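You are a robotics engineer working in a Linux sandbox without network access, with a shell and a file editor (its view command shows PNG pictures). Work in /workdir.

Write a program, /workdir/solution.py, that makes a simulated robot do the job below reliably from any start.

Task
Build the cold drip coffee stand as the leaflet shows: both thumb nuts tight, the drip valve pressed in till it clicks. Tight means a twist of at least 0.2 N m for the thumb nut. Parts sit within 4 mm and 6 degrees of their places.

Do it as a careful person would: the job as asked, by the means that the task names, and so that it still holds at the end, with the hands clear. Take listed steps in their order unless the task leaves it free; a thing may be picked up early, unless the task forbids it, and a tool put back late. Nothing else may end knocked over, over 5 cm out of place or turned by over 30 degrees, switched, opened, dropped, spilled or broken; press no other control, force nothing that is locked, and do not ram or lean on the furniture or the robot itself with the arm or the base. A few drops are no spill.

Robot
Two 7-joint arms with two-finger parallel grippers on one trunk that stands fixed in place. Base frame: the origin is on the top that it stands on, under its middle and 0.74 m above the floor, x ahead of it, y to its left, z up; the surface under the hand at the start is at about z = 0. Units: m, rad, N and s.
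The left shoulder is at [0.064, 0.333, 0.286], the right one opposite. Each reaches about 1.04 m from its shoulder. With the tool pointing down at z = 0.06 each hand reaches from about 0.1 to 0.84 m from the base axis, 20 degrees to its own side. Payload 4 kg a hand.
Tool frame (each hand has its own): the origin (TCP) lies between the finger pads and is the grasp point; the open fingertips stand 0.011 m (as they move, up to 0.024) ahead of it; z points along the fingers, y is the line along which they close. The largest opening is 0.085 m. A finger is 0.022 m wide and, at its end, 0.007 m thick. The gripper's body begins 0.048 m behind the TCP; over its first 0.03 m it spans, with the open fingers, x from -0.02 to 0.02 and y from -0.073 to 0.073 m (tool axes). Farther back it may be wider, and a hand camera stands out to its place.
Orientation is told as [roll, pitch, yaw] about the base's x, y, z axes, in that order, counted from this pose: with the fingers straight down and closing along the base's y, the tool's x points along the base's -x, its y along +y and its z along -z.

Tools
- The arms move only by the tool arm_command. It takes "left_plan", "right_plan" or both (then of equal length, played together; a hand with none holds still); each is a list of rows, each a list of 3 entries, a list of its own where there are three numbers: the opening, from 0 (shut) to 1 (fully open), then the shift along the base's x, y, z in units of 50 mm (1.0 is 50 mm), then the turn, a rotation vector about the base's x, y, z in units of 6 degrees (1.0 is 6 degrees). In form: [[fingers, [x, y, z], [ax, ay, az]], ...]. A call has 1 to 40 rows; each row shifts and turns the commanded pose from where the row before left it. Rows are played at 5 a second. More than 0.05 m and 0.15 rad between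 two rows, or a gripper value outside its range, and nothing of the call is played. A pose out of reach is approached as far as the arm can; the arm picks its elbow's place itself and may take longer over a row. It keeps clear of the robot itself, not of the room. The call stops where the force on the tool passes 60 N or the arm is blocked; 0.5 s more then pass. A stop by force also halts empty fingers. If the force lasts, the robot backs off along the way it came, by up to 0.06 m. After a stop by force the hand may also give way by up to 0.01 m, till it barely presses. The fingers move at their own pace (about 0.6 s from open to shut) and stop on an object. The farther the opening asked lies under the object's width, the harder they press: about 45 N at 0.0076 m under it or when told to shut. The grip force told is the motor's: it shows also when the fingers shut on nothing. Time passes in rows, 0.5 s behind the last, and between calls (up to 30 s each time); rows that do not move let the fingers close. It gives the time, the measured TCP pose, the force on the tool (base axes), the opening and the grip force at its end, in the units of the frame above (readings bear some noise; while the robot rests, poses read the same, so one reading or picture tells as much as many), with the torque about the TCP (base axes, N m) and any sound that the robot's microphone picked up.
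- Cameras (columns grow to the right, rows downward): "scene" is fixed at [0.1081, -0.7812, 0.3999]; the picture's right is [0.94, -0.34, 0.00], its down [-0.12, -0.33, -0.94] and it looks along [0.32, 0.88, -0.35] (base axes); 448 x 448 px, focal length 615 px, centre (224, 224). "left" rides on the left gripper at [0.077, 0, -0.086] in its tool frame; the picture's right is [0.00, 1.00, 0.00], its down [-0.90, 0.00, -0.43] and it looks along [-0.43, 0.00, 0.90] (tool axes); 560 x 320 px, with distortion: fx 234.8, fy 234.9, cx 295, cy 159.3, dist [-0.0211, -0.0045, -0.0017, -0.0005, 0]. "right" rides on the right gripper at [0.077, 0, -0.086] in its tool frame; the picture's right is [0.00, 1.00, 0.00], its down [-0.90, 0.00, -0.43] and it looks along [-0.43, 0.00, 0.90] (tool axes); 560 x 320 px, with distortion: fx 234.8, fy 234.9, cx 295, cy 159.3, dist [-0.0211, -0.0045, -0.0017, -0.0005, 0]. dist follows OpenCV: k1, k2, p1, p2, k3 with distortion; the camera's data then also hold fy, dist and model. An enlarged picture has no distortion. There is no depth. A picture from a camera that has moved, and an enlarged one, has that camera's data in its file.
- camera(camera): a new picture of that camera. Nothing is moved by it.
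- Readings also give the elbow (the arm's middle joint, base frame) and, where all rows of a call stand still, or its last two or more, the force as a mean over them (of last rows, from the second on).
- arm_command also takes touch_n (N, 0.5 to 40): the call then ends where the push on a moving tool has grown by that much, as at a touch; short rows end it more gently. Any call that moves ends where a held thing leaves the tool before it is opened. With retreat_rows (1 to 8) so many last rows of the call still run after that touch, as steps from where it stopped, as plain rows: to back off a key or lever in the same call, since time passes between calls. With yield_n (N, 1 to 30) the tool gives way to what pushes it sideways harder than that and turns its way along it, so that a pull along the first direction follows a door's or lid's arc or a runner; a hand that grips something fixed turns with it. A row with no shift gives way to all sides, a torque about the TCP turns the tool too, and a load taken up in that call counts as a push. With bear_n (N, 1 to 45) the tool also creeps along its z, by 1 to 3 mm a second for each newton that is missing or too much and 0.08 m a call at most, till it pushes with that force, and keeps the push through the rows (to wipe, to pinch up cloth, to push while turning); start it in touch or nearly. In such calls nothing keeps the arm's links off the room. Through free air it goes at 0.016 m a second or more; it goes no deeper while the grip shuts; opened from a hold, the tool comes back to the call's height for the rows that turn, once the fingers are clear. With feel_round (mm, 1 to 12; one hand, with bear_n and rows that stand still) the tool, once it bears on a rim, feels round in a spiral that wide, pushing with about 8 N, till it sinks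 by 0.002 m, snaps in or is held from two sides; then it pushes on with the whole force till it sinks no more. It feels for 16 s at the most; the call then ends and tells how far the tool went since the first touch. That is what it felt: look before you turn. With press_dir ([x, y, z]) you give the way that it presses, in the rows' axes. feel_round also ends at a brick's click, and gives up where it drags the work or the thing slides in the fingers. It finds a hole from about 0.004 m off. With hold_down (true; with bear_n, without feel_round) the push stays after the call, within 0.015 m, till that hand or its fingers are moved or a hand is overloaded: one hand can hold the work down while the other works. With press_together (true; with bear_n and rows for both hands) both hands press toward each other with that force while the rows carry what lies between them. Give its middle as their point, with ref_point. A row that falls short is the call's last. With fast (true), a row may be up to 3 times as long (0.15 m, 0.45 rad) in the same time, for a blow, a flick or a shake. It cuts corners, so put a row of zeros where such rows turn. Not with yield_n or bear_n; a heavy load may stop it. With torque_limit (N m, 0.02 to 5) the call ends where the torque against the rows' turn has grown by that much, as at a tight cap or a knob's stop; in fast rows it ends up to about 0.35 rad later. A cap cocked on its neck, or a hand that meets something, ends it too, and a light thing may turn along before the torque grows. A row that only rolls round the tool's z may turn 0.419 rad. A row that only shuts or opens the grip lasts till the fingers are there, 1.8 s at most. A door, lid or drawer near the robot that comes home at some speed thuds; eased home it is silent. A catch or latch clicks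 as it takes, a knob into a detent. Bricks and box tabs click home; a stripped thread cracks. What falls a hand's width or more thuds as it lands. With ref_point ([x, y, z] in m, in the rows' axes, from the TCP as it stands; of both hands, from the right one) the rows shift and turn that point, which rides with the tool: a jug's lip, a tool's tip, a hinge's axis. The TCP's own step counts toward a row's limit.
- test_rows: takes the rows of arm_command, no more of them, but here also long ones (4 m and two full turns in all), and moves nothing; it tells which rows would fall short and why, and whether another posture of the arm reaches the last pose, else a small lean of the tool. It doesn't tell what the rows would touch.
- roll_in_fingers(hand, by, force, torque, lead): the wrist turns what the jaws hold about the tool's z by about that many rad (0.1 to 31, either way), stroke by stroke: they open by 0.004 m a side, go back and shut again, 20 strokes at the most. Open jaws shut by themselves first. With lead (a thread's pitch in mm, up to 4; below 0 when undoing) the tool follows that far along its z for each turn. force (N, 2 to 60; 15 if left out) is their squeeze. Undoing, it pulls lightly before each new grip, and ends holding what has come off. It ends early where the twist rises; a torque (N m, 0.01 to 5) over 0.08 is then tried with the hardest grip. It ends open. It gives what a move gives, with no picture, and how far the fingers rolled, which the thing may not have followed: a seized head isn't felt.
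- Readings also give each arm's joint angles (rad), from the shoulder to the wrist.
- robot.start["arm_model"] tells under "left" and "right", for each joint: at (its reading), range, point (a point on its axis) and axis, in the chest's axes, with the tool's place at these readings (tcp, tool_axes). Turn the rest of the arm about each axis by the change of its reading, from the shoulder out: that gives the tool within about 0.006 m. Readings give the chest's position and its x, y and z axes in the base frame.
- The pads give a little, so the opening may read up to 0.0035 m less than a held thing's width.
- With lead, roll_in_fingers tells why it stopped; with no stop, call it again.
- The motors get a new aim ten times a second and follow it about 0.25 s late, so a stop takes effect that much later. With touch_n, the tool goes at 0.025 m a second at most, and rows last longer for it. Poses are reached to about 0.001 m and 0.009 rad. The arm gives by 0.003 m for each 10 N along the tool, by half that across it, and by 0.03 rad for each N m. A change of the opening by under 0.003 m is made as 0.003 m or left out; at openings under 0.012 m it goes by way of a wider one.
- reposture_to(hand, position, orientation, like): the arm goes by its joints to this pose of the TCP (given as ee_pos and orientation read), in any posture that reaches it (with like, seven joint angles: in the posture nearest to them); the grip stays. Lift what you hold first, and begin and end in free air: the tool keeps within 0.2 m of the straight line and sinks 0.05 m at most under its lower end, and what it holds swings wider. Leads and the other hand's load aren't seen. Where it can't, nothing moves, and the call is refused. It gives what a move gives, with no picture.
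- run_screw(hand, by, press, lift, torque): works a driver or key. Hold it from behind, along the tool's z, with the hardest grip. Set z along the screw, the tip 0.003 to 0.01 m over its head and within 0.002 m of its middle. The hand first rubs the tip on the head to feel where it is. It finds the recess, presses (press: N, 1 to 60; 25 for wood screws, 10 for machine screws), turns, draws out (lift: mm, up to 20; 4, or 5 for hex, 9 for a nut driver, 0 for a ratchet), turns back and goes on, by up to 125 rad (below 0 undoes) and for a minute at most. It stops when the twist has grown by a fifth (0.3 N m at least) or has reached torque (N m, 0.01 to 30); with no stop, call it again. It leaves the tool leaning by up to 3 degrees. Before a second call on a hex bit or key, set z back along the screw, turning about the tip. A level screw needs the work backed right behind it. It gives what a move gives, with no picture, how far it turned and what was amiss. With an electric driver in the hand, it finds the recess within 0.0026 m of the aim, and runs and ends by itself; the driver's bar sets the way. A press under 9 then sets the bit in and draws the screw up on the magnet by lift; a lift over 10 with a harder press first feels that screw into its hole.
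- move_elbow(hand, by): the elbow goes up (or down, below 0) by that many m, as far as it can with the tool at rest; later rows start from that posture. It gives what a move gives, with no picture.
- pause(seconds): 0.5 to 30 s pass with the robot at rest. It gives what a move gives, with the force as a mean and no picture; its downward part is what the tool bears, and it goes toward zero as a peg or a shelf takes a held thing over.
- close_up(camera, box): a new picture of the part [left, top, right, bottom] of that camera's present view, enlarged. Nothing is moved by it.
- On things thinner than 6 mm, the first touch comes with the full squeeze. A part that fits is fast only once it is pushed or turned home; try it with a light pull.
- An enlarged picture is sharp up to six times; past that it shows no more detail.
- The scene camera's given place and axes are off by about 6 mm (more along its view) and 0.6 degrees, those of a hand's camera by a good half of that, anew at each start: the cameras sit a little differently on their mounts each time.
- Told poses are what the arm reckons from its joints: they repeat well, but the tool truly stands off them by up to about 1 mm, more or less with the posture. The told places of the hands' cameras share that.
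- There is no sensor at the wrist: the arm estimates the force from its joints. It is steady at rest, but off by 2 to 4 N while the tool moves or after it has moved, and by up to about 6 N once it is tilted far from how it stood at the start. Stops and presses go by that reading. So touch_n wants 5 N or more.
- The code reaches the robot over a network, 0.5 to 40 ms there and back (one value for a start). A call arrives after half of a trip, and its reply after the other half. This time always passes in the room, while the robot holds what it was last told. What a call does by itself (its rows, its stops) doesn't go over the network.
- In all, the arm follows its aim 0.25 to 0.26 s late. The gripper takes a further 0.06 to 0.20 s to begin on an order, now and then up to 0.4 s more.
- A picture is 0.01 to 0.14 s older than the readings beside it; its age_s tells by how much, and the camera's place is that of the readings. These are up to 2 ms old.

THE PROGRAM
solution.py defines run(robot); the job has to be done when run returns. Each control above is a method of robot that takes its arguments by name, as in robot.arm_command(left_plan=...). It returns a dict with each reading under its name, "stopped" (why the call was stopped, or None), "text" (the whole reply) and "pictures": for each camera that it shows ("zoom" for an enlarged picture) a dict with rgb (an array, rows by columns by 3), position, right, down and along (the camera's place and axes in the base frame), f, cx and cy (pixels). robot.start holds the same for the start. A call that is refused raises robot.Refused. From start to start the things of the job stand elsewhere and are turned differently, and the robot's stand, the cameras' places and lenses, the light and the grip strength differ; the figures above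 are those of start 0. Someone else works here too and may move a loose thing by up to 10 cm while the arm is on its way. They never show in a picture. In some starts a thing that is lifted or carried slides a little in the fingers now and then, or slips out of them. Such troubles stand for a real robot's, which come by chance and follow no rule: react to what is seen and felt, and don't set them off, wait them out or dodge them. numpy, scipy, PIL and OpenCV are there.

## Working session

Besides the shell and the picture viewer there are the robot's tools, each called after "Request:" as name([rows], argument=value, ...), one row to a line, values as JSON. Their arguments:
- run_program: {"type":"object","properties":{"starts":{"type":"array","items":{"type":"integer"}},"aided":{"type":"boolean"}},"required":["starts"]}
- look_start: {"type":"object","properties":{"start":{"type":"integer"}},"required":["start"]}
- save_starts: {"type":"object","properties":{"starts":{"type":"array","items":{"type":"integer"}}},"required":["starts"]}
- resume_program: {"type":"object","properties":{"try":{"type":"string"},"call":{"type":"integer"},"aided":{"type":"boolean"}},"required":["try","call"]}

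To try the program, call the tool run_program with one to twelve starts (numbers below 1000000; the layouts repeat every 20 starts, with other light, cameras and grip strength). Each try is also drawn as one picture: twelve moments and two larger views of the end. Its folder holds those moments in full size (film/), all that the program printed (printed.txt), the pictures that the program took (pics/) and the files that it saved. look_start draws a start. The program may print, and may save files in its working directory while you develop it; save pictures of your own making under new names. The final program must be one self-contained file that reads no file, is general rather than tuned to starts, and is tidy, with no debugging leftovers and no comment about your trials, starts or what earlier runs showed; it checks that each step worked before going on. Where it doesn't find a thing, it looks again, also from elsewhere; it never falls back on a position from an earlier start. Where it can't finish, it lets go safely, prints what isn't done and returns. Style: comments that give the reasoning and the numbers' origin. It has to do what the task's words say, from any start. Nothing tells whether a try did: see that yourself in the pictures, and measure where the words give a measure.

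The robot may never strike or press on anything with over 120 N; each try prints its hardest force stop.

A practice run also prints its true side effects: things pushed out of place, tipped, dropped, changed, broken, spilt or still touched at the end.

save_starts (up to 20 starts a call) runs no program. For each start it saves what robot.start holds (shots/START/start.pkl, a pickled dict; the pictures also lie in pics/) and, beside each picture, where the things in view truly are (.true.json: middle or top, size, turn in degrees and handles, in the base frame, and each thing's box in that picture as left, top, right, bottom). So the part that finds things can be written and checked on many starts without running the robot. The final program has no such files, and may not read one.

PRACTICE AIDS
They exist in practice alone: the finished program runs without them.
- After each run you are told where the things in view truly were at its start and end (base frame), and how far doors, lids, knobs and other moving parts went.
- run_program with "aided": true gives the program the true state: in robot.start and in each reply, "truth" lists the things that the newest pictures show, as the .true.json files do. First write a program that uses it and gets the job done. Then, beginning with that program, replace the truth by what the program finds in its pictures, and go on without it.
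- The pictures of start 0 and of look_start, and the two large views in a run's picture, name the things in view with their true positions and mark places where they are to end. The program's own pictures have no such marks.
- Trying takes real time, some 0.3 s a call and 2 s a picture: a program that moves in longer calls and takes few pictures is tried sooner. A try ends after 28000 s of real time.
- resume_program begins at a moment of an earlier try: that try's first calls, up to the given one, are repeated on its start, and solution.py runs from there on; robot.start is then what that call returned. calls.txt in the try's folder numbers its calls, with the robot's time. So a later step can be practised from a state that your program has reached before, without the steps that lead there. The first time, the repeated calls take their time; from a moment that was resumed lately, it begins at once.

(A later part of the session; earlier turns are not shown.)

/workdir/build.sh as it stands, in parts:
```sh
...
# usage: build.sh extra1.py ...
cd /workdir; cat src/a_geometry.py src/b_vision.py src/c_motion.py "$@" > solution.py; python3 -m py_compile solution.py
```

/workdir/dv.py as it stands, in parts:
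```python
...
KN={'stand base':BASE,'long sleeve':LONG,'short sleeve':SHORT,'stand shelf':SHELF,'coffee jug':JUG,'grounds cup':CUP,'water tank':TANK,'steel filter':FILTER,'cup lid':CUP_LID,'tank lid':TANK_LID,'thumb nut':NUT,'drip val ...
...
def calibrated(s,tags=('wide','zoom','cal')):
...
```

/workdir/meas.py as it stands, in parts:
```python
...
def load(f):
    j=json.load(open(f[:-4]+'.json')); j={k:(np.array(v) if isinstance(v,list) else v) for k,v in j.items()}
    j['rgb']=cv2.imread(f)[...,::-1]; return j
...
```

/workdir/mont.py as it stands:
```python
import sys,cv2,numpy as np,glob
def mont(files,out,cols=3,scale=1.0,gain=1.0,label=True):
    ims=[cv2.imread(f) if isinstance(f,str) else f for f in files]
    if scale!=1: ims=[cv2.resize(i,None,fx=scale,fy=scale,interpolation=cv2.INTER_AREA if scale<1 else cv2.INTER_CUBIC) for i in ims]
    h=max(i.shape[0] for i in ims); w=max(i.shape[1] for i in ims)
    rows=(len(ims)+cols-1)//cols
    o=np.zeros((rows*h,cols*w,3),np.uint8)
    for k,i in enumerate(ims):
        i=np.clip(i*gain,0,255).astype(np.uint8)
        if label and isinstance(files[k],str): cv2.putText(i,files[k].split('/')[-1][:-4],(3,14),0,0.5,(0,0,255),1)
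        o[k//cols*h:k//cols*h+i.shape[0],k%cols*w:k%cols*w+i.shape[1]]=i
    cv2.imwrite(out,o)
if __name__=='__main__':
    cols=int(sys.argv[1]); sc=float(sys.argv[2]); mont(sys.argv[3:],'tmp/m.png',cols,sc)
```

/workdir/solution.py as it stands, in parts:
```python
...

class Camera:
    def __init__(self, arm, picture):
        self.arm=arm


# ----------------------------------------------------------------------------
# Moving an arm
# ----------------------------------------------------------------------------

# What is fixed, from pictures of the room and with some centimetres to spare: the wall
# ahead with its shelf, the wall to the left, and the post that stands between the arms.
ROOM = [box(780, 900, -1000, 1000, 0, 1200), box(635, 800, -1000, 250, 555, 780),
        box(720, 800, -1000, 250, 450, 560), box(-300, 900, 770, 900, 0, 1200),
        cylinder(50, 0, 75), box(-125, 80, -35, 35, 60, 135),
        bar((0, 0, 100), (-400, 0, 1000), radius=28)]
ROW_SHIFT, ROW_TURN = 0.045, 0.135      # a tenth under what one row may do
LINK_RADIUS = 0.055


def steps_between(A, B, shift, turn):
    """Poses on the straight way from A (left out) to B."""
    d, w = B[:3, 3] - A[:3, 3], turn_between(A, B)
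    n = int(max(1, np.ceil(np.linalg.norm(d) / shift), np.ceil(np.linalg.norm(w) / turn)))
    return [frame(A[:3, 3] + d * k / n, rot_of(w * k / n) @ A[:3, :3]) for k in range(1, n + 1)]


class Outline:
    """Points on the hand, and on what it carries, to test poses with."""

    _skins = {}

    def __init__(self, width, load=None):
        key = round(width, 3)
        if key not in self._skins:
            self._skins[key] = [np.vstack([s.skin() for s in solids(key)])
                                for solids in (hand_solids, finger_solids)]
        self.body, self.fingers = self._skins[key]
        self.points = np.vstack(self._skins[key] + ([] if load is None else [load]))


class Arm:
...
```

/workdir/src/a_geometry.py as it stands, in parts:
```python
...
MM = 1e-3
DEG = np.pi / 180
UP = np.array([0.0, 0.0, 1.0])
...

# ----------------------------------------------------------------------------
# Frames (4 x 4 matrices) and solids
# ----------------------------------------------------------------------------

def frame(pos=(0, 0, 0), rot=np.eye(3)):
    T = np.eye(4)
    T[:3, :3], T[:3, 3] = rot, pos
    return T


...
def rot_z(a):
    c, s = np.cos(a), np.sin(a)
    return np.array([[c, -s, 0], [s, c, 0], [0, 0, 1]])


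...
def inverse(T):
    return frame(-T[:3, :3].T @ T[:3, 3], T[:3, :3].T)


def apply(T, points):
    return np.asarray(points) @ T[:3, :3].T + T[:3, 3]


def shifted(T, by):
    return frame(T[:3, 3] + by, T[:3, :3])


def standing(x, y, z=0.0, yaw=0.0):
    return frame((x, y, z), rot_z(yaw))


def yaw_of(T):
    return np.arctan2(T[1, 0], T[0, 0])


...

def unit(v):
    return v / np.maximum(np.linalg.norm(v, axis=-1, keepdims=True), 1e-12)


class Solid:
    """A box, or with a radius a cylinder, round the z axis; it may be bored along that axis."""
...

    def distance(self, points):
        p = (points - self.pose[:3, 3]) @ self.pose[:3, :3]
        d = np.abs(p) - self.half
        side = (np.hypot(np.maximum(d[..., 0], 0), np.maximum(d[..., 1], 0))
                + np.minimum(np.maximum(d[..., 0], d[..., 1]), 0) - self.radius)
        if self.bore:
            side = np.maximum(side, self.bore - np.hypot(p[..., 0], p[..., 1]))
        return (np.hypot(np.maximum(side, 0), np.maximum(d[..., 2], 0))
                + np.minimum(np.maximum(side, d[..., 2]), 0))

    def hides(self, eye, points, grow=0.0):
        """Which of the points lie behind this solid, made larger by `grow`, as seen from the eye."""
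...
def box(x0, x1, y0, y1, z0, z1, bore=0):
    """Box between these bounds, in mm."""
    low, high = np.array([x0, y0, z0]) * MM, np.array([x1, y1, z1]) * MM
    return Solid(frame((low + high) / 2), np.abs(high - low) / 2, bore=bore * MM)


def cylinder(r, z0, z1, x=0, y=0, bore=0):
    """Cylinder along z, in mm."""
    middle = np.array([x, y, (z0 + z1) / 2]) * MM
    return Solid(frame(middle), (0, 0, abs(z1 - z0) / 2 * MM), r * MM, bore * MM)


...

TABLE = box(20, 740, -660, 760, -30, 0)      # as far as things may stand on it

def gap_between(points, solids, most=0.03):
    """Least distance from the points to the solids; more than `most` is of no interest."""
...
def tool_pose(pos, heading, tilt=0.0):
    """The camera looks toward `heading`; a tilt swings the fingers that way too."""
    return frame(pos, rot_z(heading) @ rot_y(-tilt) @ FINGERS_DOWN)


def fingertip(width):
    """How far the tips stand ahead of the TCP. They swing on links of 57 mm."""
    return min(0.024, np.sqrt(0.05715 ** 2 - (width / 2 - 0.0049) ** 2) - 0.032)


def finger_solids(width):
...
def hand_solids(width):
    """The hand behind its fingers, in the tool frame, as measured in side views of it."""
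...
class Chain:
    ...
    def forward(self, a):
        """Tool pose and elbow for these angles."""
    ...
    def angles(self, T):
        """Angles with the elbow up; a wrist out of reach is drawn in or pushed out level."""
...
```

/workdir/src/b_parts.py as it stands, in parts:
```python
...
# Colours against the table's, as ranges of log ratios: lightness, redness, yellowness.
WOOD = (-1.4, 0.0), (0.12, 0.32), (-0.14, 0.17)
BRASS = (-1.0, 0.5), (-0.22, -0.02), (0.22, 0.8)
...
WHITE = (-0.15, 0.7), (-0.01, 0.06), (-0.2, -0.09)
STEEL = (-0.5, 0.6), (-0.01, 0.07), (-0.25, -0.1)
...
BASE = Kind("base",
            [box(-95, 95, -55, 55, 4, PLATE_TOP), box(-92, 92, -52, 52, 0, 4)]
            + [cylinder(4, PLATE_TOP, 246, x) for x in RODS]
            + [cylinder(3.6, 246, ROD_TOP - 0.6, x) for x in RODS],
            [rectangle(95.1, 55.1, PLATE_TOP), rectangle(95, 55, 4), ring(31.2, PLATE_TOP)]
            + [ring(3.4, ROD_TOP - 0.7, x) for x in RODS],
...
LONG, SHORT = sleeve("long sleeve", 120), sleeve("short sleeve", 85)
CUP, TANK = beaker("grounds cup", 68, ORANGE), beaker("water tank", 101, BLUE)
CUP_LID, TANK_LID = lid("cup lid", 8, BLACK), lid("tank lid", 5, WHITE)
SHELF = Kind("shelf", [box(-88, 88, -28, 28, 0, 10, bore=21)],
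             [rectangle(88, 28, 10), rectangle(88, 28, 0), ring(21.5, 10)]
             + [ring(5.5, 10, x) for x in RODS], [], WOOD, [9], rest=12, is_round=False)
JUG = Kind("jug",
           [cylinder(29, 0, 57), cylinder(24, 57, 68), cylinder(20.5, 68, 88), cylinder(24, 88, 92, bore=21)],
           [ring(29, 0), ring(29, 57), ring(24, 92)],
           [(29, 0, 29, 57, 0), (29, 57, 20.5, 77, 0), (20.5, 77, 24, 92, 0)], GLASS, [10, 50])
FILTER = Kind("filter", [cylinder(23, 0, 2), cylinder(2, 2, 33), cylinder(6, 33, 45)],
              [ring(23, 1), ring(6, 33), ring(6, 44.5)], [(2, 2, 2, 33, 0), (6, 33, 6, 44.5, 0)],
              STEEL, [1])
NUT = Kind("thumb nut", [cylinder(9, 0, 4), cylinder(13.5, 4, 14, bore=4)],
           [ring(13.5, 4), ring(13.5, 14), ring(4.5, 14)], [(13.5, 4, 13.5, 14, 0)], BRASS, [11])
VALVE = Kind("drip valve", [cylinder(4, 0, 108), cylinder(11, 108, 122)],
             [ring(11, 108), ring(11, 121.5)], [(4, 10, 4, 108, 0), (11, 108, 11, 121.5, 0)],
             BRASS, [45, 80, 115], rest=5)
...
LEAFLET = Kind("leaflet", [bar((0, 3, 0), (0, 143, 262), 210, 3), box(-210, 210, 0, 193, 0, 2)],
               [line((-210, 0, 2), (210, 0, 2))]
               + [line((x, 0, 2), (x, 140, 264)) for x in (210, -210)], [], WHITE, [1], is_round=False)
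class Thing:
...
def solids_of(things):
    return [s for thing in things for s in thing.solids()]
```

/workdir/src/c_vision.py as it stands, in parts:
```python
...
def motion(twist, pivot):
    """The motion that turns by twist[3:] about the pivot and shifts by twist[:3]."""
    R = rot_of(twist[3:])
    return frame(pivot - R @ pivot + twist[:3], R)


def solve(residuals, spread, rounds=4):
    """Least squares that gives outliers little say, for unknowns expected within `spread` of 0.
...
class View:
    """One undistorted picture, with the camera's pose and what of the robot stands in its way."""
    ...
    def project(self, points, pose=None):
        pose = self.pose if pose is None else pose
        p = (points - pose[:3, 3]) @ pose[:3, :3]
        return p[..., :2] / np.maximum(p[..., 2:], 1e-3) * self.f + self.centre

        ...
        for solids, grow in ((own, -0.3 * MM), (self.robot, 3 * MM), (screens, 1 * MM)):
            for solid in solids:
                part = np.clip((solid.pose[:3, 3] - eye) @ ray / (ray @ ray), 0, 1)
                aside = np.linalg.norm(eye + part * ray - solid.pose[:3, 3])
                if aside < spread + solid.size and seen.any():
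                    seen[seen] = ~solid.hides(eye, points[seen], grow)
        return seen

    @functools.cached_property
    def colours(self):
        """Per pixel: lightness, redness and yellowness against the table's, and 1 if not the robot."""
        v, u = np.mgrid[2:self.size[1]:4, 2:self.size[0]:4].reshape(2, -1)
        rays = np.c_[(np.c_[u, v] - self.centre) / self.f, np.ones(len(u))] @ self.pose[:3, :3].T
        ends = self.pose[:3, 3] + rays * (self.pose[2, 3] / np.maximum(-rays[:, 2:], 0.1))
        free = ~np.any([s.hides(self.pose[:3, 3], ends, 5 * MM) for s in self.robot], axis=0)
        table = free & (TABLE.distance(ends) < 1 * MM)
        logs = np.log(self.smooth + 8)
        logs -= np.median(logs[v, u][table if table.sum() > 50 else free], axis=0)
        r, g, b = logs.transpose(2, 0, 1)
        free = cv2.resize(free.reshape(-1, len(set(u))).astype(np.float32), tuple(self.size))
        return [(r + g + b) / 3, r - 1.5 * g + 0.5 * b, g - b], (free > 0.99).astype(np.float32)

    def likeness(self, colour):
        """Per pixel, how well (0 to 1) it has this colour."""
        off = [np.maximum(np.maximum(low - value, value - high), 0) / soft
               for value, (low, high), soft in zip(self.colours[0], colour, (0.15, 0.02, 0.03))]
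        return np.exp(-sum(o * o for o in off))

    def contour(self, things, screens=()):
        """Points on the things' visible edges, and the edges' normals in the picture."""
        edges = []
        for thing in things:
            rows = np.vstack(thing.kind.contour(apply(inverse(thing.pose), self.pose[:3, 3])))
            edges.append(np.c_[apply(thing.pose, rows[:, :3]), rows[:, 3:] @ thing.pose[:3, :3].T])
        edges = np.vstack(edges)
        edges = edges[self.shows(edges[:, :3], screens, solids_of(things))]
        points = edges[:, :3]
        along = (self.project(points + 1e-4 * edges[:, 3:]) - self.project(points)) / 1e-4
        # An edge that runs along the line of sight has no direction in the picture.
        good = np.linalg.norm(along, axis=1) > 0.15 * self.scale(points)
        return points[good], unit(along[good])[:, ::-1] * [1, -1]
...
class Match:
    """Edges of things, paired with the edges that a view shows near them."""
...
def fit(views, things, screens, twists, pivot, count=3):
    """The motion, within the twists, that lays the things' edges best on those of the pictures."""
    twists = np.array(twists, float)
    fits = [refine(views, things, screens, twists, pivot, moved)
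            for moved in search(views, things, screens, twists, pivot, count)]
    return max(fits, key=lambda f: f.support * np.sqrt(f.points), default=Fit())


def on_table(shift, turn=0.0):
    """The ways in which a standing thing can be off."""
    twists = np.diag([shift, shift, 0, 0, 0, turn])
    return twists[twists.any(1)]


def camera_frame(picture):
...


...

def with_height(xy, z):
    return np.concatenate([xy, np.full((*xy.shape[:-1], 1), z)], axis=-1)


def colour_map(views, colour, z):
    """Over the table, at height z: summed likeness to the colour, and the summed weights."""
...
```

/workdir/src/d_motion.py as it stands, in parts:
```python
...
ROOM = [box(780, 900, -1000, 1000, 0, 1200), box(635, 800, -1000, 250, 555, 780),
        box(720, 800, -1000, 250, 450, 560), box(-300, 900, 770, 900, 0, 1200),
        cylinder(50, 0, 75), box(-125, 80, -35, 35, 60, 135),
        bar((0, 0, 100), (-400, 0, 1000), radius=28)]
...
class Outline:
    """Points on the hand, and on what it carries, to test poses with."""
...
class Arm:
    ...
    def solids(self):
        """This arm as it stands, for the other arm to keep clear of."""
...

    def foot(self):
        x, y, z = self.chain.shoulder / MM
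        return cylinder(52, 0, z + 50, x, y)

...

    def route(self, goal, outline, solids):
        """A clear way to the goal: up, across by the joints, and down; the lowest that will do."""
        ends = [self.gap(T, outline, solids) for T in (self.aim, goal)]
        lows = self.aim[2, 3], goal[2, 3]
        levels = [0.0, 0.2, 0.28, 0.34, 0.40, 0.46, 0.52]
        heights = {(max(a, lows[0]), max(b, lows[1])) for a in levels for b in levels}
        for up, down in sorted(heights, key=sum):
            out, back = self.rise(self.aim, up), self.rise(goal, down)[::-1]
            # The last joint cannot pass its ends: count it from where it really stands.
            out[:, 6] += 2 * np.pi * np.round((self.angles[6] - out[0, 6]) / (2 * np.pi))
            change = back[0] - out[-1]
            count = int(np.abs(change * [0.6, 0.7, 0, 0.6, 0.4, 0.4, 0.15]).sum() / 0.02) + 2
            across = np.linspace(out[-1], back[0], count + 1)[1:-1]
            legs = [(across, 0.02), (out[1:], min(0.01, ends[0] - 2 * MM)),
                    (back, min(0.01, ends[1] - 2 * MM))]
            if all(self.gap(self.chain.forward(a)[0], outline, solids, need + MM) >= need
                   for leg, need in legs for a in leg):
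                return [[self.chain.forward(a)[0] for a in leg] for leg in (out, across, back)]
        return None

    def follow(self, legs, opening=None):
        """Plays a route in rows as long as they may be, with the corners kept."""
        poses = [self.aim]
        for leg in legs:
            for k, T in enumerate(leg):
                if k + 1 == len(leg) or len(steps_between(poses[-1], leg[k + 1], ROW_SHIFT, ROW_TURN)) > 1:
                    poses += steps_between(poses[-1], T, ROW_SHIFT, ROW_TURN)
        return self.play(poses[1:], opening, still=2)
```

View /workdir/tmp/m.png

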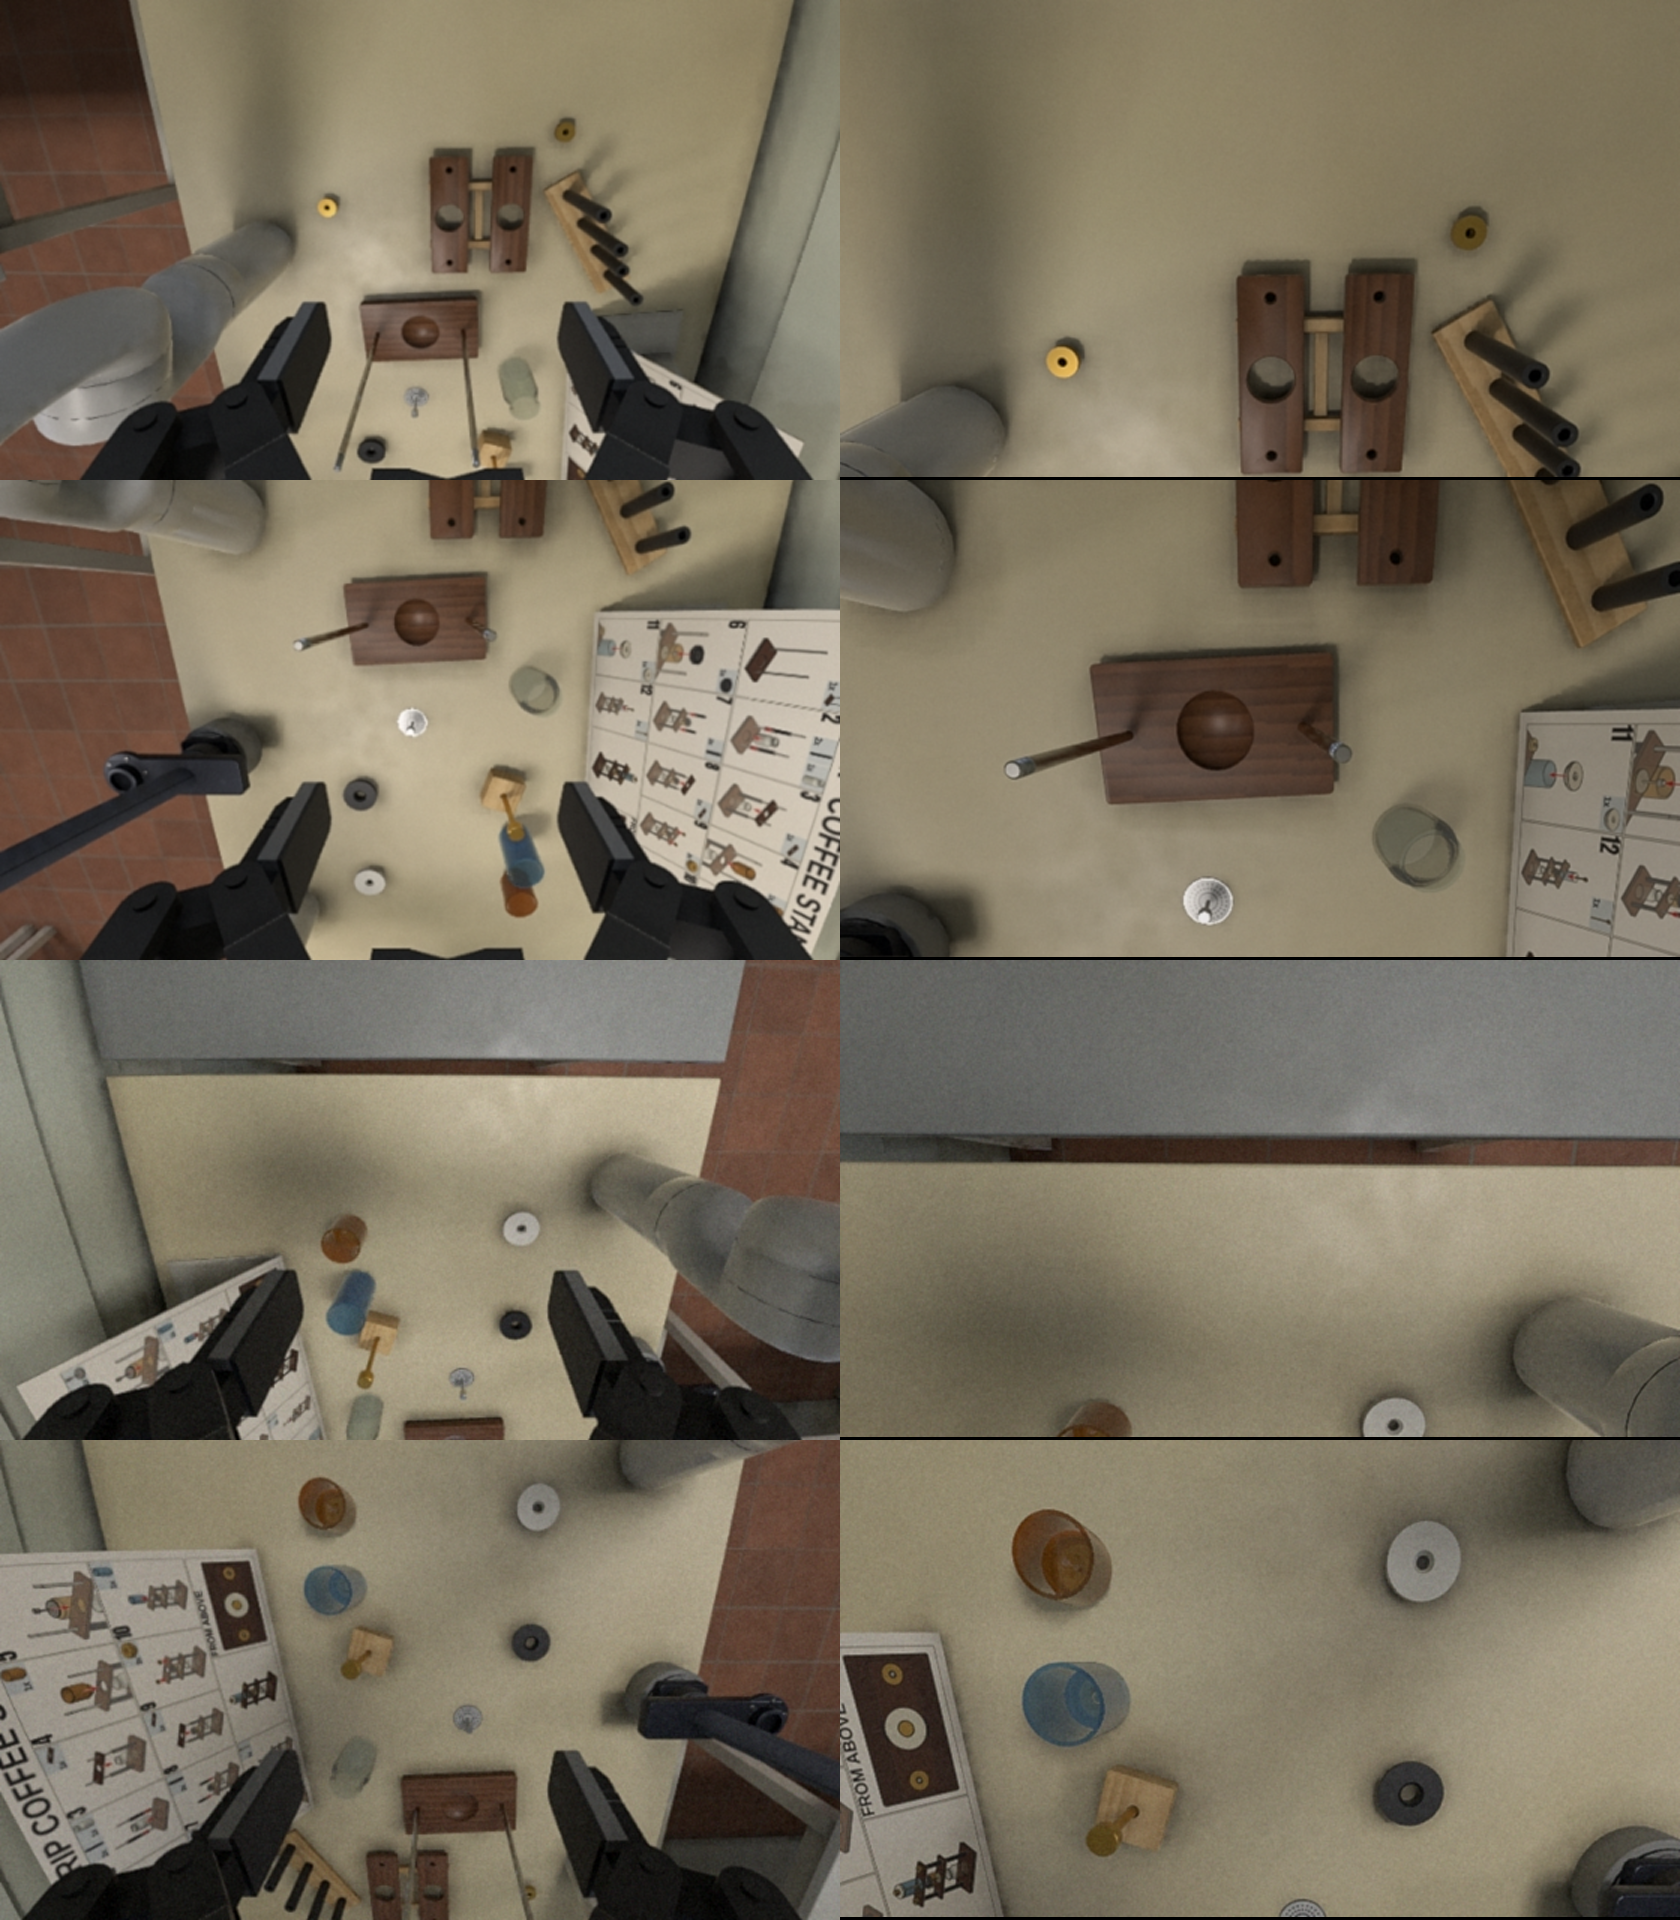

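```bash
cd /workdir && python3 - <<'E'
s=open('src/c_vision.py').read()
a=s.index('    @functools.cached_property\n    def colours'); b=s.index('    def likeness(')
s=s[:a]+'''    @functools.cached_property
    def floor(self):
        """Where the rays of every fourth pixel meet the table's plane."""
        uv = np.mgrid[2:self.size[1]:4, 2:self.size[0]:4][::-1].transpose(1, 2, 0)
        rays = with_height((uv - self.centre) / self.f, 1.0) @ self.pose[:3, :3].T
        return self.pose[:3, 3] + rays * (self.pose[2, 3] / np.maximum(-rays[..., 2:], 0.1))

    def free_of(self, solids, grow):
        """1 for the pixels that show none of these solids, else 0."""
        free = np.ones(self.floor.shape[:2], np.float32)
        for solid in solids:
            free.flat[solid.hides(self.pose[:3, 3], self.floor.reshape(-1, 3), grow)] = 0
        return (cv2.resize(free, tuple(self.size)) > 0.7).astype(np.float32)

    @functools.cached_property
    def colours(self):
        """Per pixel: lightness, redness and yellowness against the table's, and 1 if not the robot."""
        free = self.free_of(self.robot, 5 * MM)
        logs = np.log(self.smooth + 8)
        table = (free[2::4, 2::4] > 0) & (TABLE.distance(self.floor) < 1 * MM)
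        logs -= np.median(logs[2::4, 2::4][table] if table.sum() > 50 else logs[free > 0], axis=0)
        r, g, b = logs.transpose(2, 0, 1)
        return [(r + g + b) / 3, r - 1.5 * g + 0.5 * b, g - b], free

'''+s[b:]
a=s.index('\n\n# ----------------------------------------------------------------------------\n# Seeking')
s=s[:a]+'''

class Camera:
    """A hand's camera, with its mount as told and the error of that as calibrated."""

    WIDE = [95, 0, 495, 226]        # the part of the picture that the open fingers leave free

    def __init__(self, arm, picture):
        self.arm, self.picture = arm, picture
        self.mount = inverse(arm.pose) @ camera_frame(picture)
        self.error = np.eye(4)

    def box_round(self, points, margin):
        """The box, in the camera's own pixels, that holds these points with a margin in m."""
        p = apply(inverse(self.arm.pose @ self.mount @ self.error), points)
        depth = np.maximum(p[:, 2:], 0.03)
        f, size = self.picture["f"], np.array(self.picture["rgb"].shape[1::-1])
        uv = p[:, :2] / depth * f + [self.picture["cx"], self.picture["cy"]]
        low = np.clip((uv - margin * f / depth).min(0), 0, size)
        high = np.clip((uv + margin * f / depth).max(0), 0, size)
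        span = size * np.clip(((high - low) / size).max(), 1 / 6, 1)    # sharp up to six times
        low = np.clip((low + high - span) / 2, 0, size - span)
        return np.round(np.r_[low, low + span]).astype(int).tolist()

    def look(self, points=None, margin=8 * MM):
        """A new picture, enlarged to these points if there are any."""
        arm = self.arm
        part = self.WIDE if points is None else self.box_round(points, margin)
        picture = arm.robot.close_up(camera=arm.name, box=part)["pictures"]["zoom"]
        # The camera's axes are told more finely than the tool's orientation.
        tool = frame(arm.pose[:3, 3], camera_frame(picture)[:3, :3] @ self.mount[:3, :3].T)
        return View(picture, tool @ self.mount @ self.error, arm.screens())

    def calibrate(self, views, base, screens):
        """Finds the mount's error from views of the base all round, and the base with it."""
        middle, matches = base.pose[:3, 3], []
        for view in views:
            slack = np.vstack([on_table(12 * MM, 3 * DEG), [0, 0, 8 * MM, 0, 0, 0]])
            found = fit([view], [base], screens, slack, middle)
            if found.support > 0.5:
                matches.append(Match(view, [Thing(BASE, found.moved @ base.pose)], screens, 0.8 * MM))
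                matches[-1].points = apply(inverse(found.moved), matches[-1].points)
        if len(matches) < 3:
            return False

        def unpack(p):
            return motion(p[:6], np.zeros(3)), motion(np.array([p[6], p[7], 0, 0, 0, p[8]]), middle)

        def residuals(p):
            error, moved = unpack(p)
            return np.concatenate([m.residuals(shifted(moved, own), m.view.pose @ error)
                                   for m, own in zip(matches, p[9:].reshape(-1, 3))])

        # The mount is off by about 3.5 mm and 0.35 degrees; each pose has a little error of its own.
        spread = np.r_[[3.5 * MM] * 3, [0.35 * DEG] * 3, 10 * MM, 10 * MM, 3 * DEG,
                       [0.15 * MM] * 3 * len(matches)]
        error, moved = unpack(solve(residuals, spread, 8)[0])
        self.error, base.pose = self.error @ error, moved @ base.pose
        return True


# ----------------------------------------------------------------------------
# Seeking things all over the table
# ----------------------------------------------------------------------------

CELL = 2.5 * MM
GROUND = np.mgrid[TABLE.low[0]:TABLE.high[0]:CELL, TABLE.low[1]:TABLE.high[1]:CELL].transpose(1, 2, 0)


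def colour_maps(views, colour, heights, explained=()):
    """Over the table, at each height: summed likeness to the colour, and the summed weights."""
    maps = np.zeros((len(heights), *GROUND.shape[:2], 2), np.float32)
    for view in views:
        weight = view.colours[1] * view.free_of(explained, 2 * MM)
        layers = np.dstack([view.likeness(colour) * weight, weight])
        for total, z in zip(maps, heights):
            uv = view.project(with_height(GROUND, z)).astype(np.float32)
            total += cv2.remap(layers, uv, None, cv2.INTER_LINEAR)
    return maps


def table_top(views):
    """The table's extent: as far as rows and columns of cells have its colour."""
    like, weight = colour_maps(views, BEIGE, [0.0])[0].transpose(2, 0, 1)
    rows, columns = (np.flatnonzero(((like > 0.5 * weight) & (weight > 0.5)).mean(axis) > 0.1)
                     for axis in (1, 0))
    (x0, y0), (x1, y1) = GROUND[rows[0], columns[0]] / MM, GROUND[rows[-1], columns[-1]] / MM
    return box(x0, x1, y0, y1, -30, 0)


def spots(views, kind, rest, table, taken, explained, count):
    """Poses at which the colours are most like the kind's cross-sections, and not like them around."""
    n = int((kind.radius + 0.02) / CELL)
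    patch = np.mgrid[-n:n + 1, -n:n + 1].transpose(1, 2, 0) * CELL
    maps = colour_maps(views, kind.colour, rest + kind.slices, explained)
    yaws = np.arange(-135, -44, 4) if kind is LEAFLET else [0] if kind.round else np.arange(0, 180, 6)
    scores = []
    for yaw in np.array(yaws) * DEG:
        score = 0
        for z, layers in zip(kind.slices, maps):
            points = with_height(patch, z) @ rot_z(yaw)
            depth = np.min([s.filled().distance(points) for s in kind.solids
                            if s.low[2] < z < s.high[2]], axis=0)
            for mask, sign in ((depth < -0.5 * MM, 1), ((depth > 3 * MM) & (depth < 14 * MM), -1)):
                mean = cv2.filter2D(layers, -1, (mask / mask.sum()).astype(np.float32))
                score = score + sign * mean[..., 0] / (mean[..., 1] + 0.2)
        scores.append(score / len(maps))
    best, score = np.argmax(scores, axis=0), np.max(scores, axis=0)
    score[table.distance(with_height(GROUND, -0.015)) > -10 * MM] = 0
    for solid in taken:
        score[solid.filled().distance(with_height(GROUND, rest + kind.slices[0])) < 3 * MM] = 0
    peaks = np.argwhere((score == ndimage.maximum_filter(score, 9)) & (score > 0.1))
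    peaks = sorted(map(tuple, peaks), key=lambda k: -score[k])[:count]
    return [(standing(*GROUND[k], rest, yaws[best[k]] * DEG), score[k]) for k in peaks]


def detect(views, kind, known, table, fixed):
    """The likeliest place of one more thing of this kind, and how sure that is (0 to 1)."""
    screens = solids_of(known)
    alike = (WHITE, STEEL) if kind.colour in (WHITE, STEEL) else (kind.colour,)
    explained = solids_of(t for t in known if t.kind.colour in alike)
    slack = on_table(0.03 if kind is LEAFLET else 0.012, 0 if kind.round else 5 * DEG)
    best = None, 0.0
    for pose, colour in spots(views, kind, kind.rest, table, screens + fixed, explained, 6):
        found = fit(views, [Thing(kind, pose)], screens, slack, pose[:3, 3], 2)
        # One whole view of a small part has some 80 points on its edges.
        sure = found.support * np.sqrt(colour * min(1.0, found.points / 150))
        if sure > best[1]:
            best = Thing(kind, found.moved @ pose), sure
    return best
'''
open('src/c_vision.py','w').write(s)
s=open('src/a_geometry.py').read()
s=s.replace('''    def distance(self, points):''','''    def filled(self):
        return Solid(self.pose, self.half, self.radius)

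    def distance(self, points):''')
s=s.replace('''def unit(v):''','''def with_height(xy, z):
    return np.concatenate([xy, np.full((*xy.shape[:-1], 1), z)], axis=-1)


def unit(v):''')
s=s.replace("TABLE = box(20, 740, -660, 760, -30, 0) ","TABLE = box(20, 740, -720, 760, -30, 0) ")
open('src/a_geometry.py','w').write(s)
s=open('src/b_parts.py').read()
s=s.replace("WOOD = (-1.4","BEIGE = (-0.6, 0.4), (-0.04, 0.04), (-0.05, 0.08)\nWOOD = (-1.4")
open('src/b_parts.py','w').write(s)
E
cat > tmp/t_det.py <<'E'
exec(open('/workdir/dv.py').read())
for s in map(int,sys.argv[1:]):
    vs,th=calibrated(s,('wide','zoom'))
    found=[]; t0=time.time()
    fixed=[cylinder(52,0,335,60,330),cylinder(52,0,335,60,-330),cylinder(50,0,135)]
    tab=table_top(vs); txt=''
    for kind in (BASE,LEAFLET,SHELF,SHELF,LONG,LONG,SHORT,SHORT,TANK,CUP,NUT,NUT,VALVE,CUP_LID,TANK_LID,FILTER,JUG):
        t,sure=detect(vs,kind,found,tab,fixed)
        d=min([np.linalg.norm(t.pose[:2,3]-o.pose[:2,3]) for o in th if o.kind is kind]+[9])
        found.append(t); txt+=f' {sure:.2f}'+('' if d<0.004 or kind is LEAFLET else f'({kind.name} {t.pose[:2,3]})')
    print(s,round(time.time()-t0),tab.low[:2],tab.high[:2],txt,flush=True)
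E
(python3 tmp/t_det.py 24 25 26 27 28 29 30 31 > tmp/o1.txt & python3 tmp/t_det.py 32 33 34 35 36 37 38 39 > tmp/o2.txt; wait); cat tmp/o1.txt tmp/o2.txt
```

```text
24 20 [ 0.02  -0.583] [0.738 0.673]  0.69 0.47 0.61 0.59 0.71 0.65 0.70 0.64 0.51 0.42 0.74 0.73 0.50 0.78 0.75 0.56 0.35
25 21 [ 0.02  -0.585] [0.738 0.635]  0.70 0.38 0.68 0.63 0.65 0.64 0.64 0.66 0.54 0.51 0.76 0.73 0.56 0.64 0.74 0.60 0.43
26 21 [ 0.02  -0.545] [0.738 0.67 ]  0.75 0.57 0.71 0.68 0.67 0.67 0.75 0.65 0.60 0.55 0.73 0.69 0.50 0.76 0.75 0.58 0.45
27 20 [ 0.02  -0.502] [0.738 0.675]  0.75 0.51 0.67 0.67 0.62 0.55 0.63 0.64 0.48 0.46 0.76(thumb nut [0.17  0.402]) 0.72 0.48 0.71 0.77 0.63 0.43
28 21 [ 0.02  -0.583] [0.738 0.673]  0.74 0.54 0.67 0.65 0.71 0.64 0.69 0.68 0.52 0.61 0.73 0.72 0.54 0.78 0.76 0.64 0.44
29 20 [ 0.02  -0.583] [0.738 0.667]  0.70 0.52 0.63 0.56 0.69 0.67 0.67 0.66 0.55 0.58 0.68 0.59 0.46 0.79 0.76 0.51 0.40
30 20 [ 0.02  -0.617] [0.738 0.673]  0.72 0.32 0.64 0.62 0.62 0.60 0.68 0.63 0.56 0.50 0.75 0.72 0.59 0.67 0.79 0.53 0.41
31 20 [ 0.02 -0.5 ] [0.738 0.67 ]  0.73 0.53 0.69 0.65 0.64 0.62 0.68 0.63 0.60 0.52 0.77 0.76 0.48 0.72(cup lid [ 0.181 -0.039]) 0.77 0.55 0.45
32 22 [ 0.02 -0.62] [0.738 0.673]  0.71 0.35 0.68 0.64 0.58 0.59 0.58 0.59 0.50 0.51 0.69 0.61 0.50 0.76 0.71 0.62 0.42
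33 20 [ 0.02 -0.54] [0.738 0.67 ]  0.72 0.50 0.65 0.62 0.65 0.64 0.60 0.60 0.55 0.48 0.74 0.72 0.57 0.76 0.72 0.54 0.35
34 21 [ 0.02  -0.552] [0.738 0.665]  0.67 0.49 0.67 0.66 0.65 0.64 0.68 0.66 0.47 0.56 0.76 0.74 0.60 0.83 0.68 0.64 0.47
35 21 [ 0.02  -0.585] [0.738 0.677]  0.70 0.39 0.62 0.61 0.68 0.62 0.65 0.63 0.49 0.55 0.77 0.72 0.47 0.82 0.70 0.62 0.42
36 19 [ 0.02  -0.627] [0.738 0.677]  0.74 0.38 0.64 0.64 0.54 0.55 0.57 0.58 0.50 0.64 0.69 0.62 0.50 0.78 0.74 0.52 0.44
37 19 [ 0.02  -0.583] [0.738 0.637]  0.66 0.42 0.64 0.61 0.63 0.57 0.62 0.62 0.65 0.60 0.74 0.72 0.59 0.70 0.80 0.53 0.45
38 20 [ 0.02  -0.583] [0.738 0.64 ]  0.70 0.44 0.69 0.63 0.63 0.60 0.62 0.58 0.44 0.60 0.70 0.69 0.58 0.74 0.80 0.56 0.43
39 19 [ 0.02  -0.495] [0.738 0.677]  0.67 0.44 0.64 0.62 0.60 0.55 0.62 0.60 0.44 0.45 0.68 0.67(thumb nut [0.206 0.573]) 0.47 0.76 0.78 0.54 0.35
```

```bash
cd /workdir && python3 - <<'E'
s=open('src/d_motion.py').read()
s=s.replace('''    def foot(self):''','''    def screens(self):
        """What of the robot can stand between this hand's camera and the table."""
        hand = finger_solids(self.width) + [s for s in hand_solids(self.width) if s.high[2] > -0.07]
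        return [s.moved(self.pose) for s in hand] + self.solids()[:3] + self.other.solids() + ROOM[-3:]

    def foot(self):''')
a=s.index('    def route('); b=s.index('    def follow(')
s=s[:a]+'''    def route(self, goal, outline, solids, deck):
        """A clear way to the goal: up, across above the deck's height, and down; the lowest that will do."""
        ends = [self.gap(T, outline, solids) for T in (self.aim, goal)]
        aloft = solids + [box(0, 800, -800, 800, -100, deck / MM - 20)]
        lows = self.aim[2, 3], goal[2, 3]
        levels = [0.0, 0.22, 0.28, 0.34, 0.40, 0.46, 0.52]
        heights = {(max(a, lows[0]), max(b, lows[1])) for a in levels for b in levels}
        for up, down in sorted(heights, key=sum):
            out, back = self.rise(self.aim, up), self.rise(goal, down)[::-1]
            # The last joint cannot pass its ends: count it from where it really stands.
            out[:, 6] += 2 * np.pi * np.round((self.angles[6] - out[0, 6]) / (2 * np.pi))
            change = back[0] - out[-1]
            count = int(np.abs(change * [0.6, 0.7, 0, 0.6, 0.4, 0.4, 0.15]).sum() / 0.015) + 2
            across = np.linspace(out[-1], back[0], count + 1)[1:-1]
            legs = [(across, aloft, 0.02), (out[1:], solids, min(0.01, ends[0] - 2 * MM)),
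                    (back, solids, min(0.01, ends[1] - 2 * MM))]
            if all(self.gap(self.chain.forward(a)[0], outline, near, max(need, 0) + MM) >= need
                   for leg, near, need in legs for a in leg):
                return [[self.chain.forward(a)[0] for a in leg] for leg in (out, across, back)]
        return None

'''+s[b:]
open('src/d_motion.py','w').write(s)
s=open('src/c_vision.py').read()
s=s.replace("-0.015)) > -10 * MM] = 0","-0.015)) > 0] = 0")
open('src/c_vision.py','w').write(s)
E
cat > src/e_plan.py <<'E'


# ----------------------------------------------------------------------------
# Choosing how to hold a part
# ----------------------------------------------------------------------------

DECK = 0.14         # nothing that stands loose on the table is higher


class Hold:
    """A way to hold an upright part, in mm and degrees.

    The pads meet it `width` apart, at `height` on its axis (or `aside` of that toward the
    camera), `depth` behind the fingertips. They come and go `spare` wider.
    """

    def __init__(self, width, height, depth, tilt, aside=0, spare=20):
        self.width, self.height, self.depth = width * MM, height * MM, depth * MM
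        self.tilt, self.aside = tilt * DEG, aside * MM
        self.opening = self.width + spare * MM

    def tool(self, pose, heading):
        at = pose[:3, 3] + rot_z(heading) @ [-self.aside, 0, self.height]
        T = tool_pose(at, heading, self.tilt)
        return shifted(T, (self.depth - fingertip(self.width)) * T[:3, 2])


def holds(width, height, depth, tilts, **more):
    return [Hold(width, height, depth, tilt, **more) for tilt in tilts]


# In the order of preference. A long sleeve is held aslant, so that the rod passes the palm;
# the tips stay above a lid's flange and a shelf's underside, since those come to bear.
HOLDS = {
    LONG: holds(19, 104, 14, (45, 55, 38, -65, -75)),
    SHORT: holds(19, 69, 14, (45, 35, 55, 20, -65)),
    JUG: holds(58, 45, 9, (0, 20, -20, 35, -35, 50, -50), spare=16),
    SHELF: [Hold(56, 6, 4.5, tilt, aside, 14) for tilt in (0, 10, -10, 20, -20, 30, -30) for aside in (0, 20, -20)],
    CUP: holds(55, 55, 10, (0, 15, -15, 30, -30, 45, -45)),
    FILTER: holds(12, 40, 5, (0, 25, -25, 40, -40), spare=16),
    CUP_LID: holds(55, 11.5, 3, (0, 15, -15, 28, -28)),
    NUT: holds(27, 10, 6, (0,)) + holds(27, 10.5, 2.5, (20, -20, 30, -30, 40, -40)),
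    TANK: holds(55, 86, 11, (0, 15, -15, 30, -30, 45, -45)),
    VALVE: holds(22, 115, 6, (20, -20, 35, -35, 50, -50, 0)),
}
HOLDS[TANK_LID] = HOLDS[CUP_LID]


class Stance:
    """A pose of the tool at a part, the pose straight above from which it comes, and how roomy it is."""

    def __init__(self, pose, above, merit):
        self.pose, self.above, self.merit = pose, above, merit


def clearance(arm, T, outline, part, solids):
    """Least gap of the hand from the solids. The fingers may be at the part, and just above what it stands on."""
    tips = apply(T, outline.fingers)
    lowest = tips[:, 2].min()
    if lowest < 1 * MM:
        return 0.0
    beside = [s for s in solids if s.high[2] > lowest - 0.3 * MM
              and np.linalg.norm(s.pose[:2, 3] - part.pose[:2, 3]) > 3 * MM]
    gap = gap_between(tips, beside)
    gap = gap_between(apply(T, outline.body), solids, gap)
    # The hand is true to the part that it holds, so that 4 mm from it are as good as 12 from others.
    gap = min(gap, 3 * gap_between(apply(T, outline.body), part.solids()))
    return arm.gap(T, outline, [], gap) if gap > 0 else gap


def best_stance(arm, hold, part, solids, lift, opening, better_than=0.0):
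    """The heading with most room, if the hand comes down on the part by `lift` or more. Merit 1 is ample."""
    outline = Outline(opening)
    headings = np.arange(0, 360, 10) * DEG if part.kind.round else yaw_of(part.pose) + np.array([0, np.pi])
    options = []
    for heading in headings:
        T = hold.tool(part.pose, heading)
        rise = max(lift, DECK + 5 * MM - apply(T, outline.points)[:, 2].min())
        way = [shifted(T, UP * z) for z in np.linspace(0, rise, int(rise / 0.05) + 2)]
        slack = min(arm.slack(way[k]) for k in (0, len(way) // 2, -1))
        options.append((slack, way))
    best = None
    for slack, way in sorted(options, key=lambda option: -option[0]):
        merit = min(1.0, slack / 0.2)
        for T in way:
            if merit > better_than:
                merit = min(merit, clearance(arm, T, outline, part, solids) / (12 * MM))
        if merit > better_than:
            best, better_than = Stance(way[0], way[-1], merit), merit
    return best
E
cat > tmp/t_plan.py <<'E'
exec(open('/workdir/dv.py').read())
exec(open('/workdir/src/d_motion.py').read()); exec(open('/workdir/src/e_plan.py').read())
class R: start=_st
L,Rr=Arm(R,'left'),Arm(R,'right'); L.other=Rr; Rr.other=L
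for a,s in ((L,1),(Rr,-1)):
    a.pose=a.aim=tool_pose((0.12,s*0.62,0.42),-s*90*DEG); a.angles=a.chain.angles(a.pose); a.elbow=a.chain.forward(a.angles)[1]
P=19
STEPS=[(LONG,70,P),(LONG,-70,P),(JUG,0,15),(SHELF,0,P+120),(CUP,0,P+116.5),(FILTER,0,P+133.5),(CUP_LID,0,P+177.5),(SHORT,70,P+130),(SHORT,-70,P+130),(SHELF,0,P+215),(NUT,70,P+225),(NUT,-70,P+225),(TANK,0,P+211.5),(TANK_LID,0,P+305.5),(VALVE,0,P+220)]
import os
def world(s):
    fn=f'/workdir/tmp/world_{s}.pkl'
    if not os.path.exists(fn):
        vs,th=calibrated(s,('wide','zoom')); found=[]
        fixed=[cylinder(52,0,335,60,330),cylinder(52,0,335,60,-330),cylinder(50,0,135)]; tab=table_top(vs)
        for kind in (BASE,LEAFLET,SHELF,SHELF,LONG,LONG,SHORT,SHORT,TANK,CUP,NUT,NUT,VALVE,CUP_LID,TANK_LID,FILTER,JUG): found.append(detect(vs,kind,found,tab,fixed)[0])
        pickle.dump([(t.kind.name,t.pose) for t in found],open(fn,'wb'))
    K={k.name:k for k in list(KN.values())+[LEAFLET]}
    return [Thing(K[n],p) for n,p in pickle.load(open(fn,'rb'))]
if __name__=='__main__':
  for s in map(int,sys.argv[1:]):
    th=world(s); base=th[0]; placed=[]; txt=''; t0=time.time()
    holders=[{LONG:cylinder(32,-10,0),SHORT:cylinder(32,-10,0),SHELF:box(-51,51,-45,45,-12,0),VALVE:cylinder(40,-5,27)}[t.kind].moved(t.pose) for t in th if t.kind.rest]
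    for kind,x,z in STEPS:
        goal=Thing(kind,base.pose@frame((x*MM,0,z*MM)))
        top=max(s.high[2] for s in solids_of([base]+placed))
        best=None
        for k,hold in enumerate(HOLDS[kind]):
            for arm in (L,Rr):
                for t in [t for t in th if t.kind is kind and t not in placed]:
                    floor=best[0] if best else 0.0
                    sol=solids_of(o for o in th if o is not t)+holders
                    a=best_stance(arm,hold,t,sol,0.04,hold.opening,floor)
                    if not a: continue
                    b=best_stance(arm,hold,goal,sol,top+0.025-z*MM,hold.width+(3 if kind is FILTER else 10)*MM,floor)
                    if b: best=(min(a.merit,b.merit),arm,hold,t,a,b)
            if best and best[0]>=0.8: break
        t=best[3] if best else [t for t in th if t.kind is kind and t not in placed][0]
        t.pose=goal.pose; placed.append(t)
        txt+=f' {kind.name[:5]}:'+(f'{best[1].name[0]}{best[2].tilt/DEG:.0f}'+(f'/{best[2].aside/MM:.0f}' if kind is SHELF else '')+('' if best[0]>=0.8 else f'({best[4].merit:.1f},{best[5].merit:.1f})') if best else 'NONE')
    print(s,round(time.time()-t0),txt,flush=True)
E
(python3 tmp/t_plan.py 24 25 26 27 28 29 30 31 > tmp/o1.txt 2>&1 & python3 tmp/t_plan.py 32 33 34 35 36 37 38 39 > tmp/o2.txt 2>&1; wait); cat tmp/o1.txt tmp/o2.txt
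```

```text
24 2  long :l45 long :l45 jug:l0(1.0,0.7) shelf:r0/20(1.0,0.6) groun:r0 filte:l0 cup l:l0 short:l45 short:l45 shelf:r0/0 thumb:l0 thumb:l0 water:l0 tank :r0 drip :l20
25 2  long :l45 long :l45 jug:l50(1.0,0.6) shelf:r0/20(1.0,0.6) groun:l15 filte:l0 cup l:l15 short:l45 short:l45 shelf:NONE thumb:l0 thumb:l0 water:l0 tank :r0 drip :l20
26 2  long :r45 long :l45 jug:l0(1.0,0.7) shelf:l0/20(0.5,0.6) groun:l0 filte:l0 cup l:l0 short:l45 short:l45 shelf:r-10/0 thumb:l0 thumb:r0 water:l0 tank :r0 drip :l20
27 2  long :l45 long :r45 jug:l0(1.0,0.7) shelf:l0/20(1.0,0.6) groun:r0 filte:l0 cup l:l0 short:l45 short:l45 shelf:l10/0 thumb:l0 thumb:r20 water:l0 tank :l0 drip :l20
28 2  long :l45 long :l45 jug:l0(1.0,0.7) shelf:r0/20(1.0,0.6) groun:l0 filte:l0 cup l:l0 short:l45 short:l45 shelf:r0/0 thumb:l0 thumb:l20 water:r0 tank :r15 drip :l20
29 2  long :l45 long :l45 jug:l0(1.0,0.7) shelf:l0/20(1.0,0.6) groun:l0 filte:l0 cup l:r0 short:l45 short:l45 shelf:r0/0 thumb:l0 thumb:r0 water:l0 tank :l0 drip :l20
30 1  long :l45 long :l45 jug:r50(1.0,0.8) shelf:r0/20(1.0,0.6) groun:r0 filte:l0 cup l:r0 short:l45 short:l45 shelf:r10/0 thumb:l0 thumb:l0 water:l0 tank :l0 drip :l20
31 2  long :l45 long :r45 jug:r0(1.0,0.6) shelf:l0/20(0.6,0.6) groun:l0 filte:l0 cup l:l0 short:l45 short:l45 shelf:r10/20 thumb:l20 thumb:r30 water:l0 tank :l0 drip :l20
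32 2  long :l45 long :l45 jug:r-50(1.0,0.8) shelf:l0/20(0.5,0.6) groun:l0 filte:l0 cup l:l0 short:l45 short:l45 shelf:r20/0 thumb:l0 thumb:r0 water:r0 tank :l0 drip :l20
33 2  long :l45 long :l45 jug:l0(1.0,0.7) shelf:r0/20(1.0,0.6) groun:l0 filte:l0 cup l:l0 short:l45 short:l45 shelf:r10/0 thumb:l0 thumb:l20 water:r0 tank :r0 drip :l20
34 2  long :r45 long :l45 jug:l0(1.0,0.7) shelf:r0/20(1.0,0.6) groun:l0 filte:l0 cup l:r0 short:l45 short:l45 shelf:r0/0 thumb:l0 thumb:l20 water:r0 tank :l15 drip :l20
35 2  long :l45 long :l45 jug:l0(1.0,0.7) shelf:r0/20(1.0,0.6) groun:l0 filte:l0 cup l:r0 short:l45 short:l45 shelf:r0/0 thumb:l0 thumb:l20 water:l15 tank :r0 drip :l20
36 2  long :l45 long :l45 jug:r0(1.0,0.7) shelf:r0/20(1.0,0.6) groun:r15 filte:l0 cup l:r0 short:l45 short:l45 shelf:r0/0 thumb:l0 thumb:l0 water:l0 tank :r0 drip :l20
37 2  long :l45 long :l45 jug:l50(1.0,0.8) shelf:r0/20(0.8,0.6) groun:l0 filte:l0 cup l:r0 short:l45 short:l45 shelf:r0/0 thumb:l0 thumb:l20 water:r0 tank :l0 drip :l20
38 2  long :l45 long :l45 jug:r50 shelf:r0/20(1.0,0.6) groun:r0 filte:l0 cup l:l15 short:l45 short:l45 shelf:l10/0 thumb:l0 thumb:l0 water:l0 tank :r0 drip :l20
39 2  long :l45 long :l45 jug:l0(1.0,0.7) shelf:l10/20(0.7,0.2) groun:l0 filte:r0 cup l:l0 short:l45 short:l45 shelf:r-10/0 thumb:l0 thumb:l20 water:l0 tank :l0 drip :l20
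```

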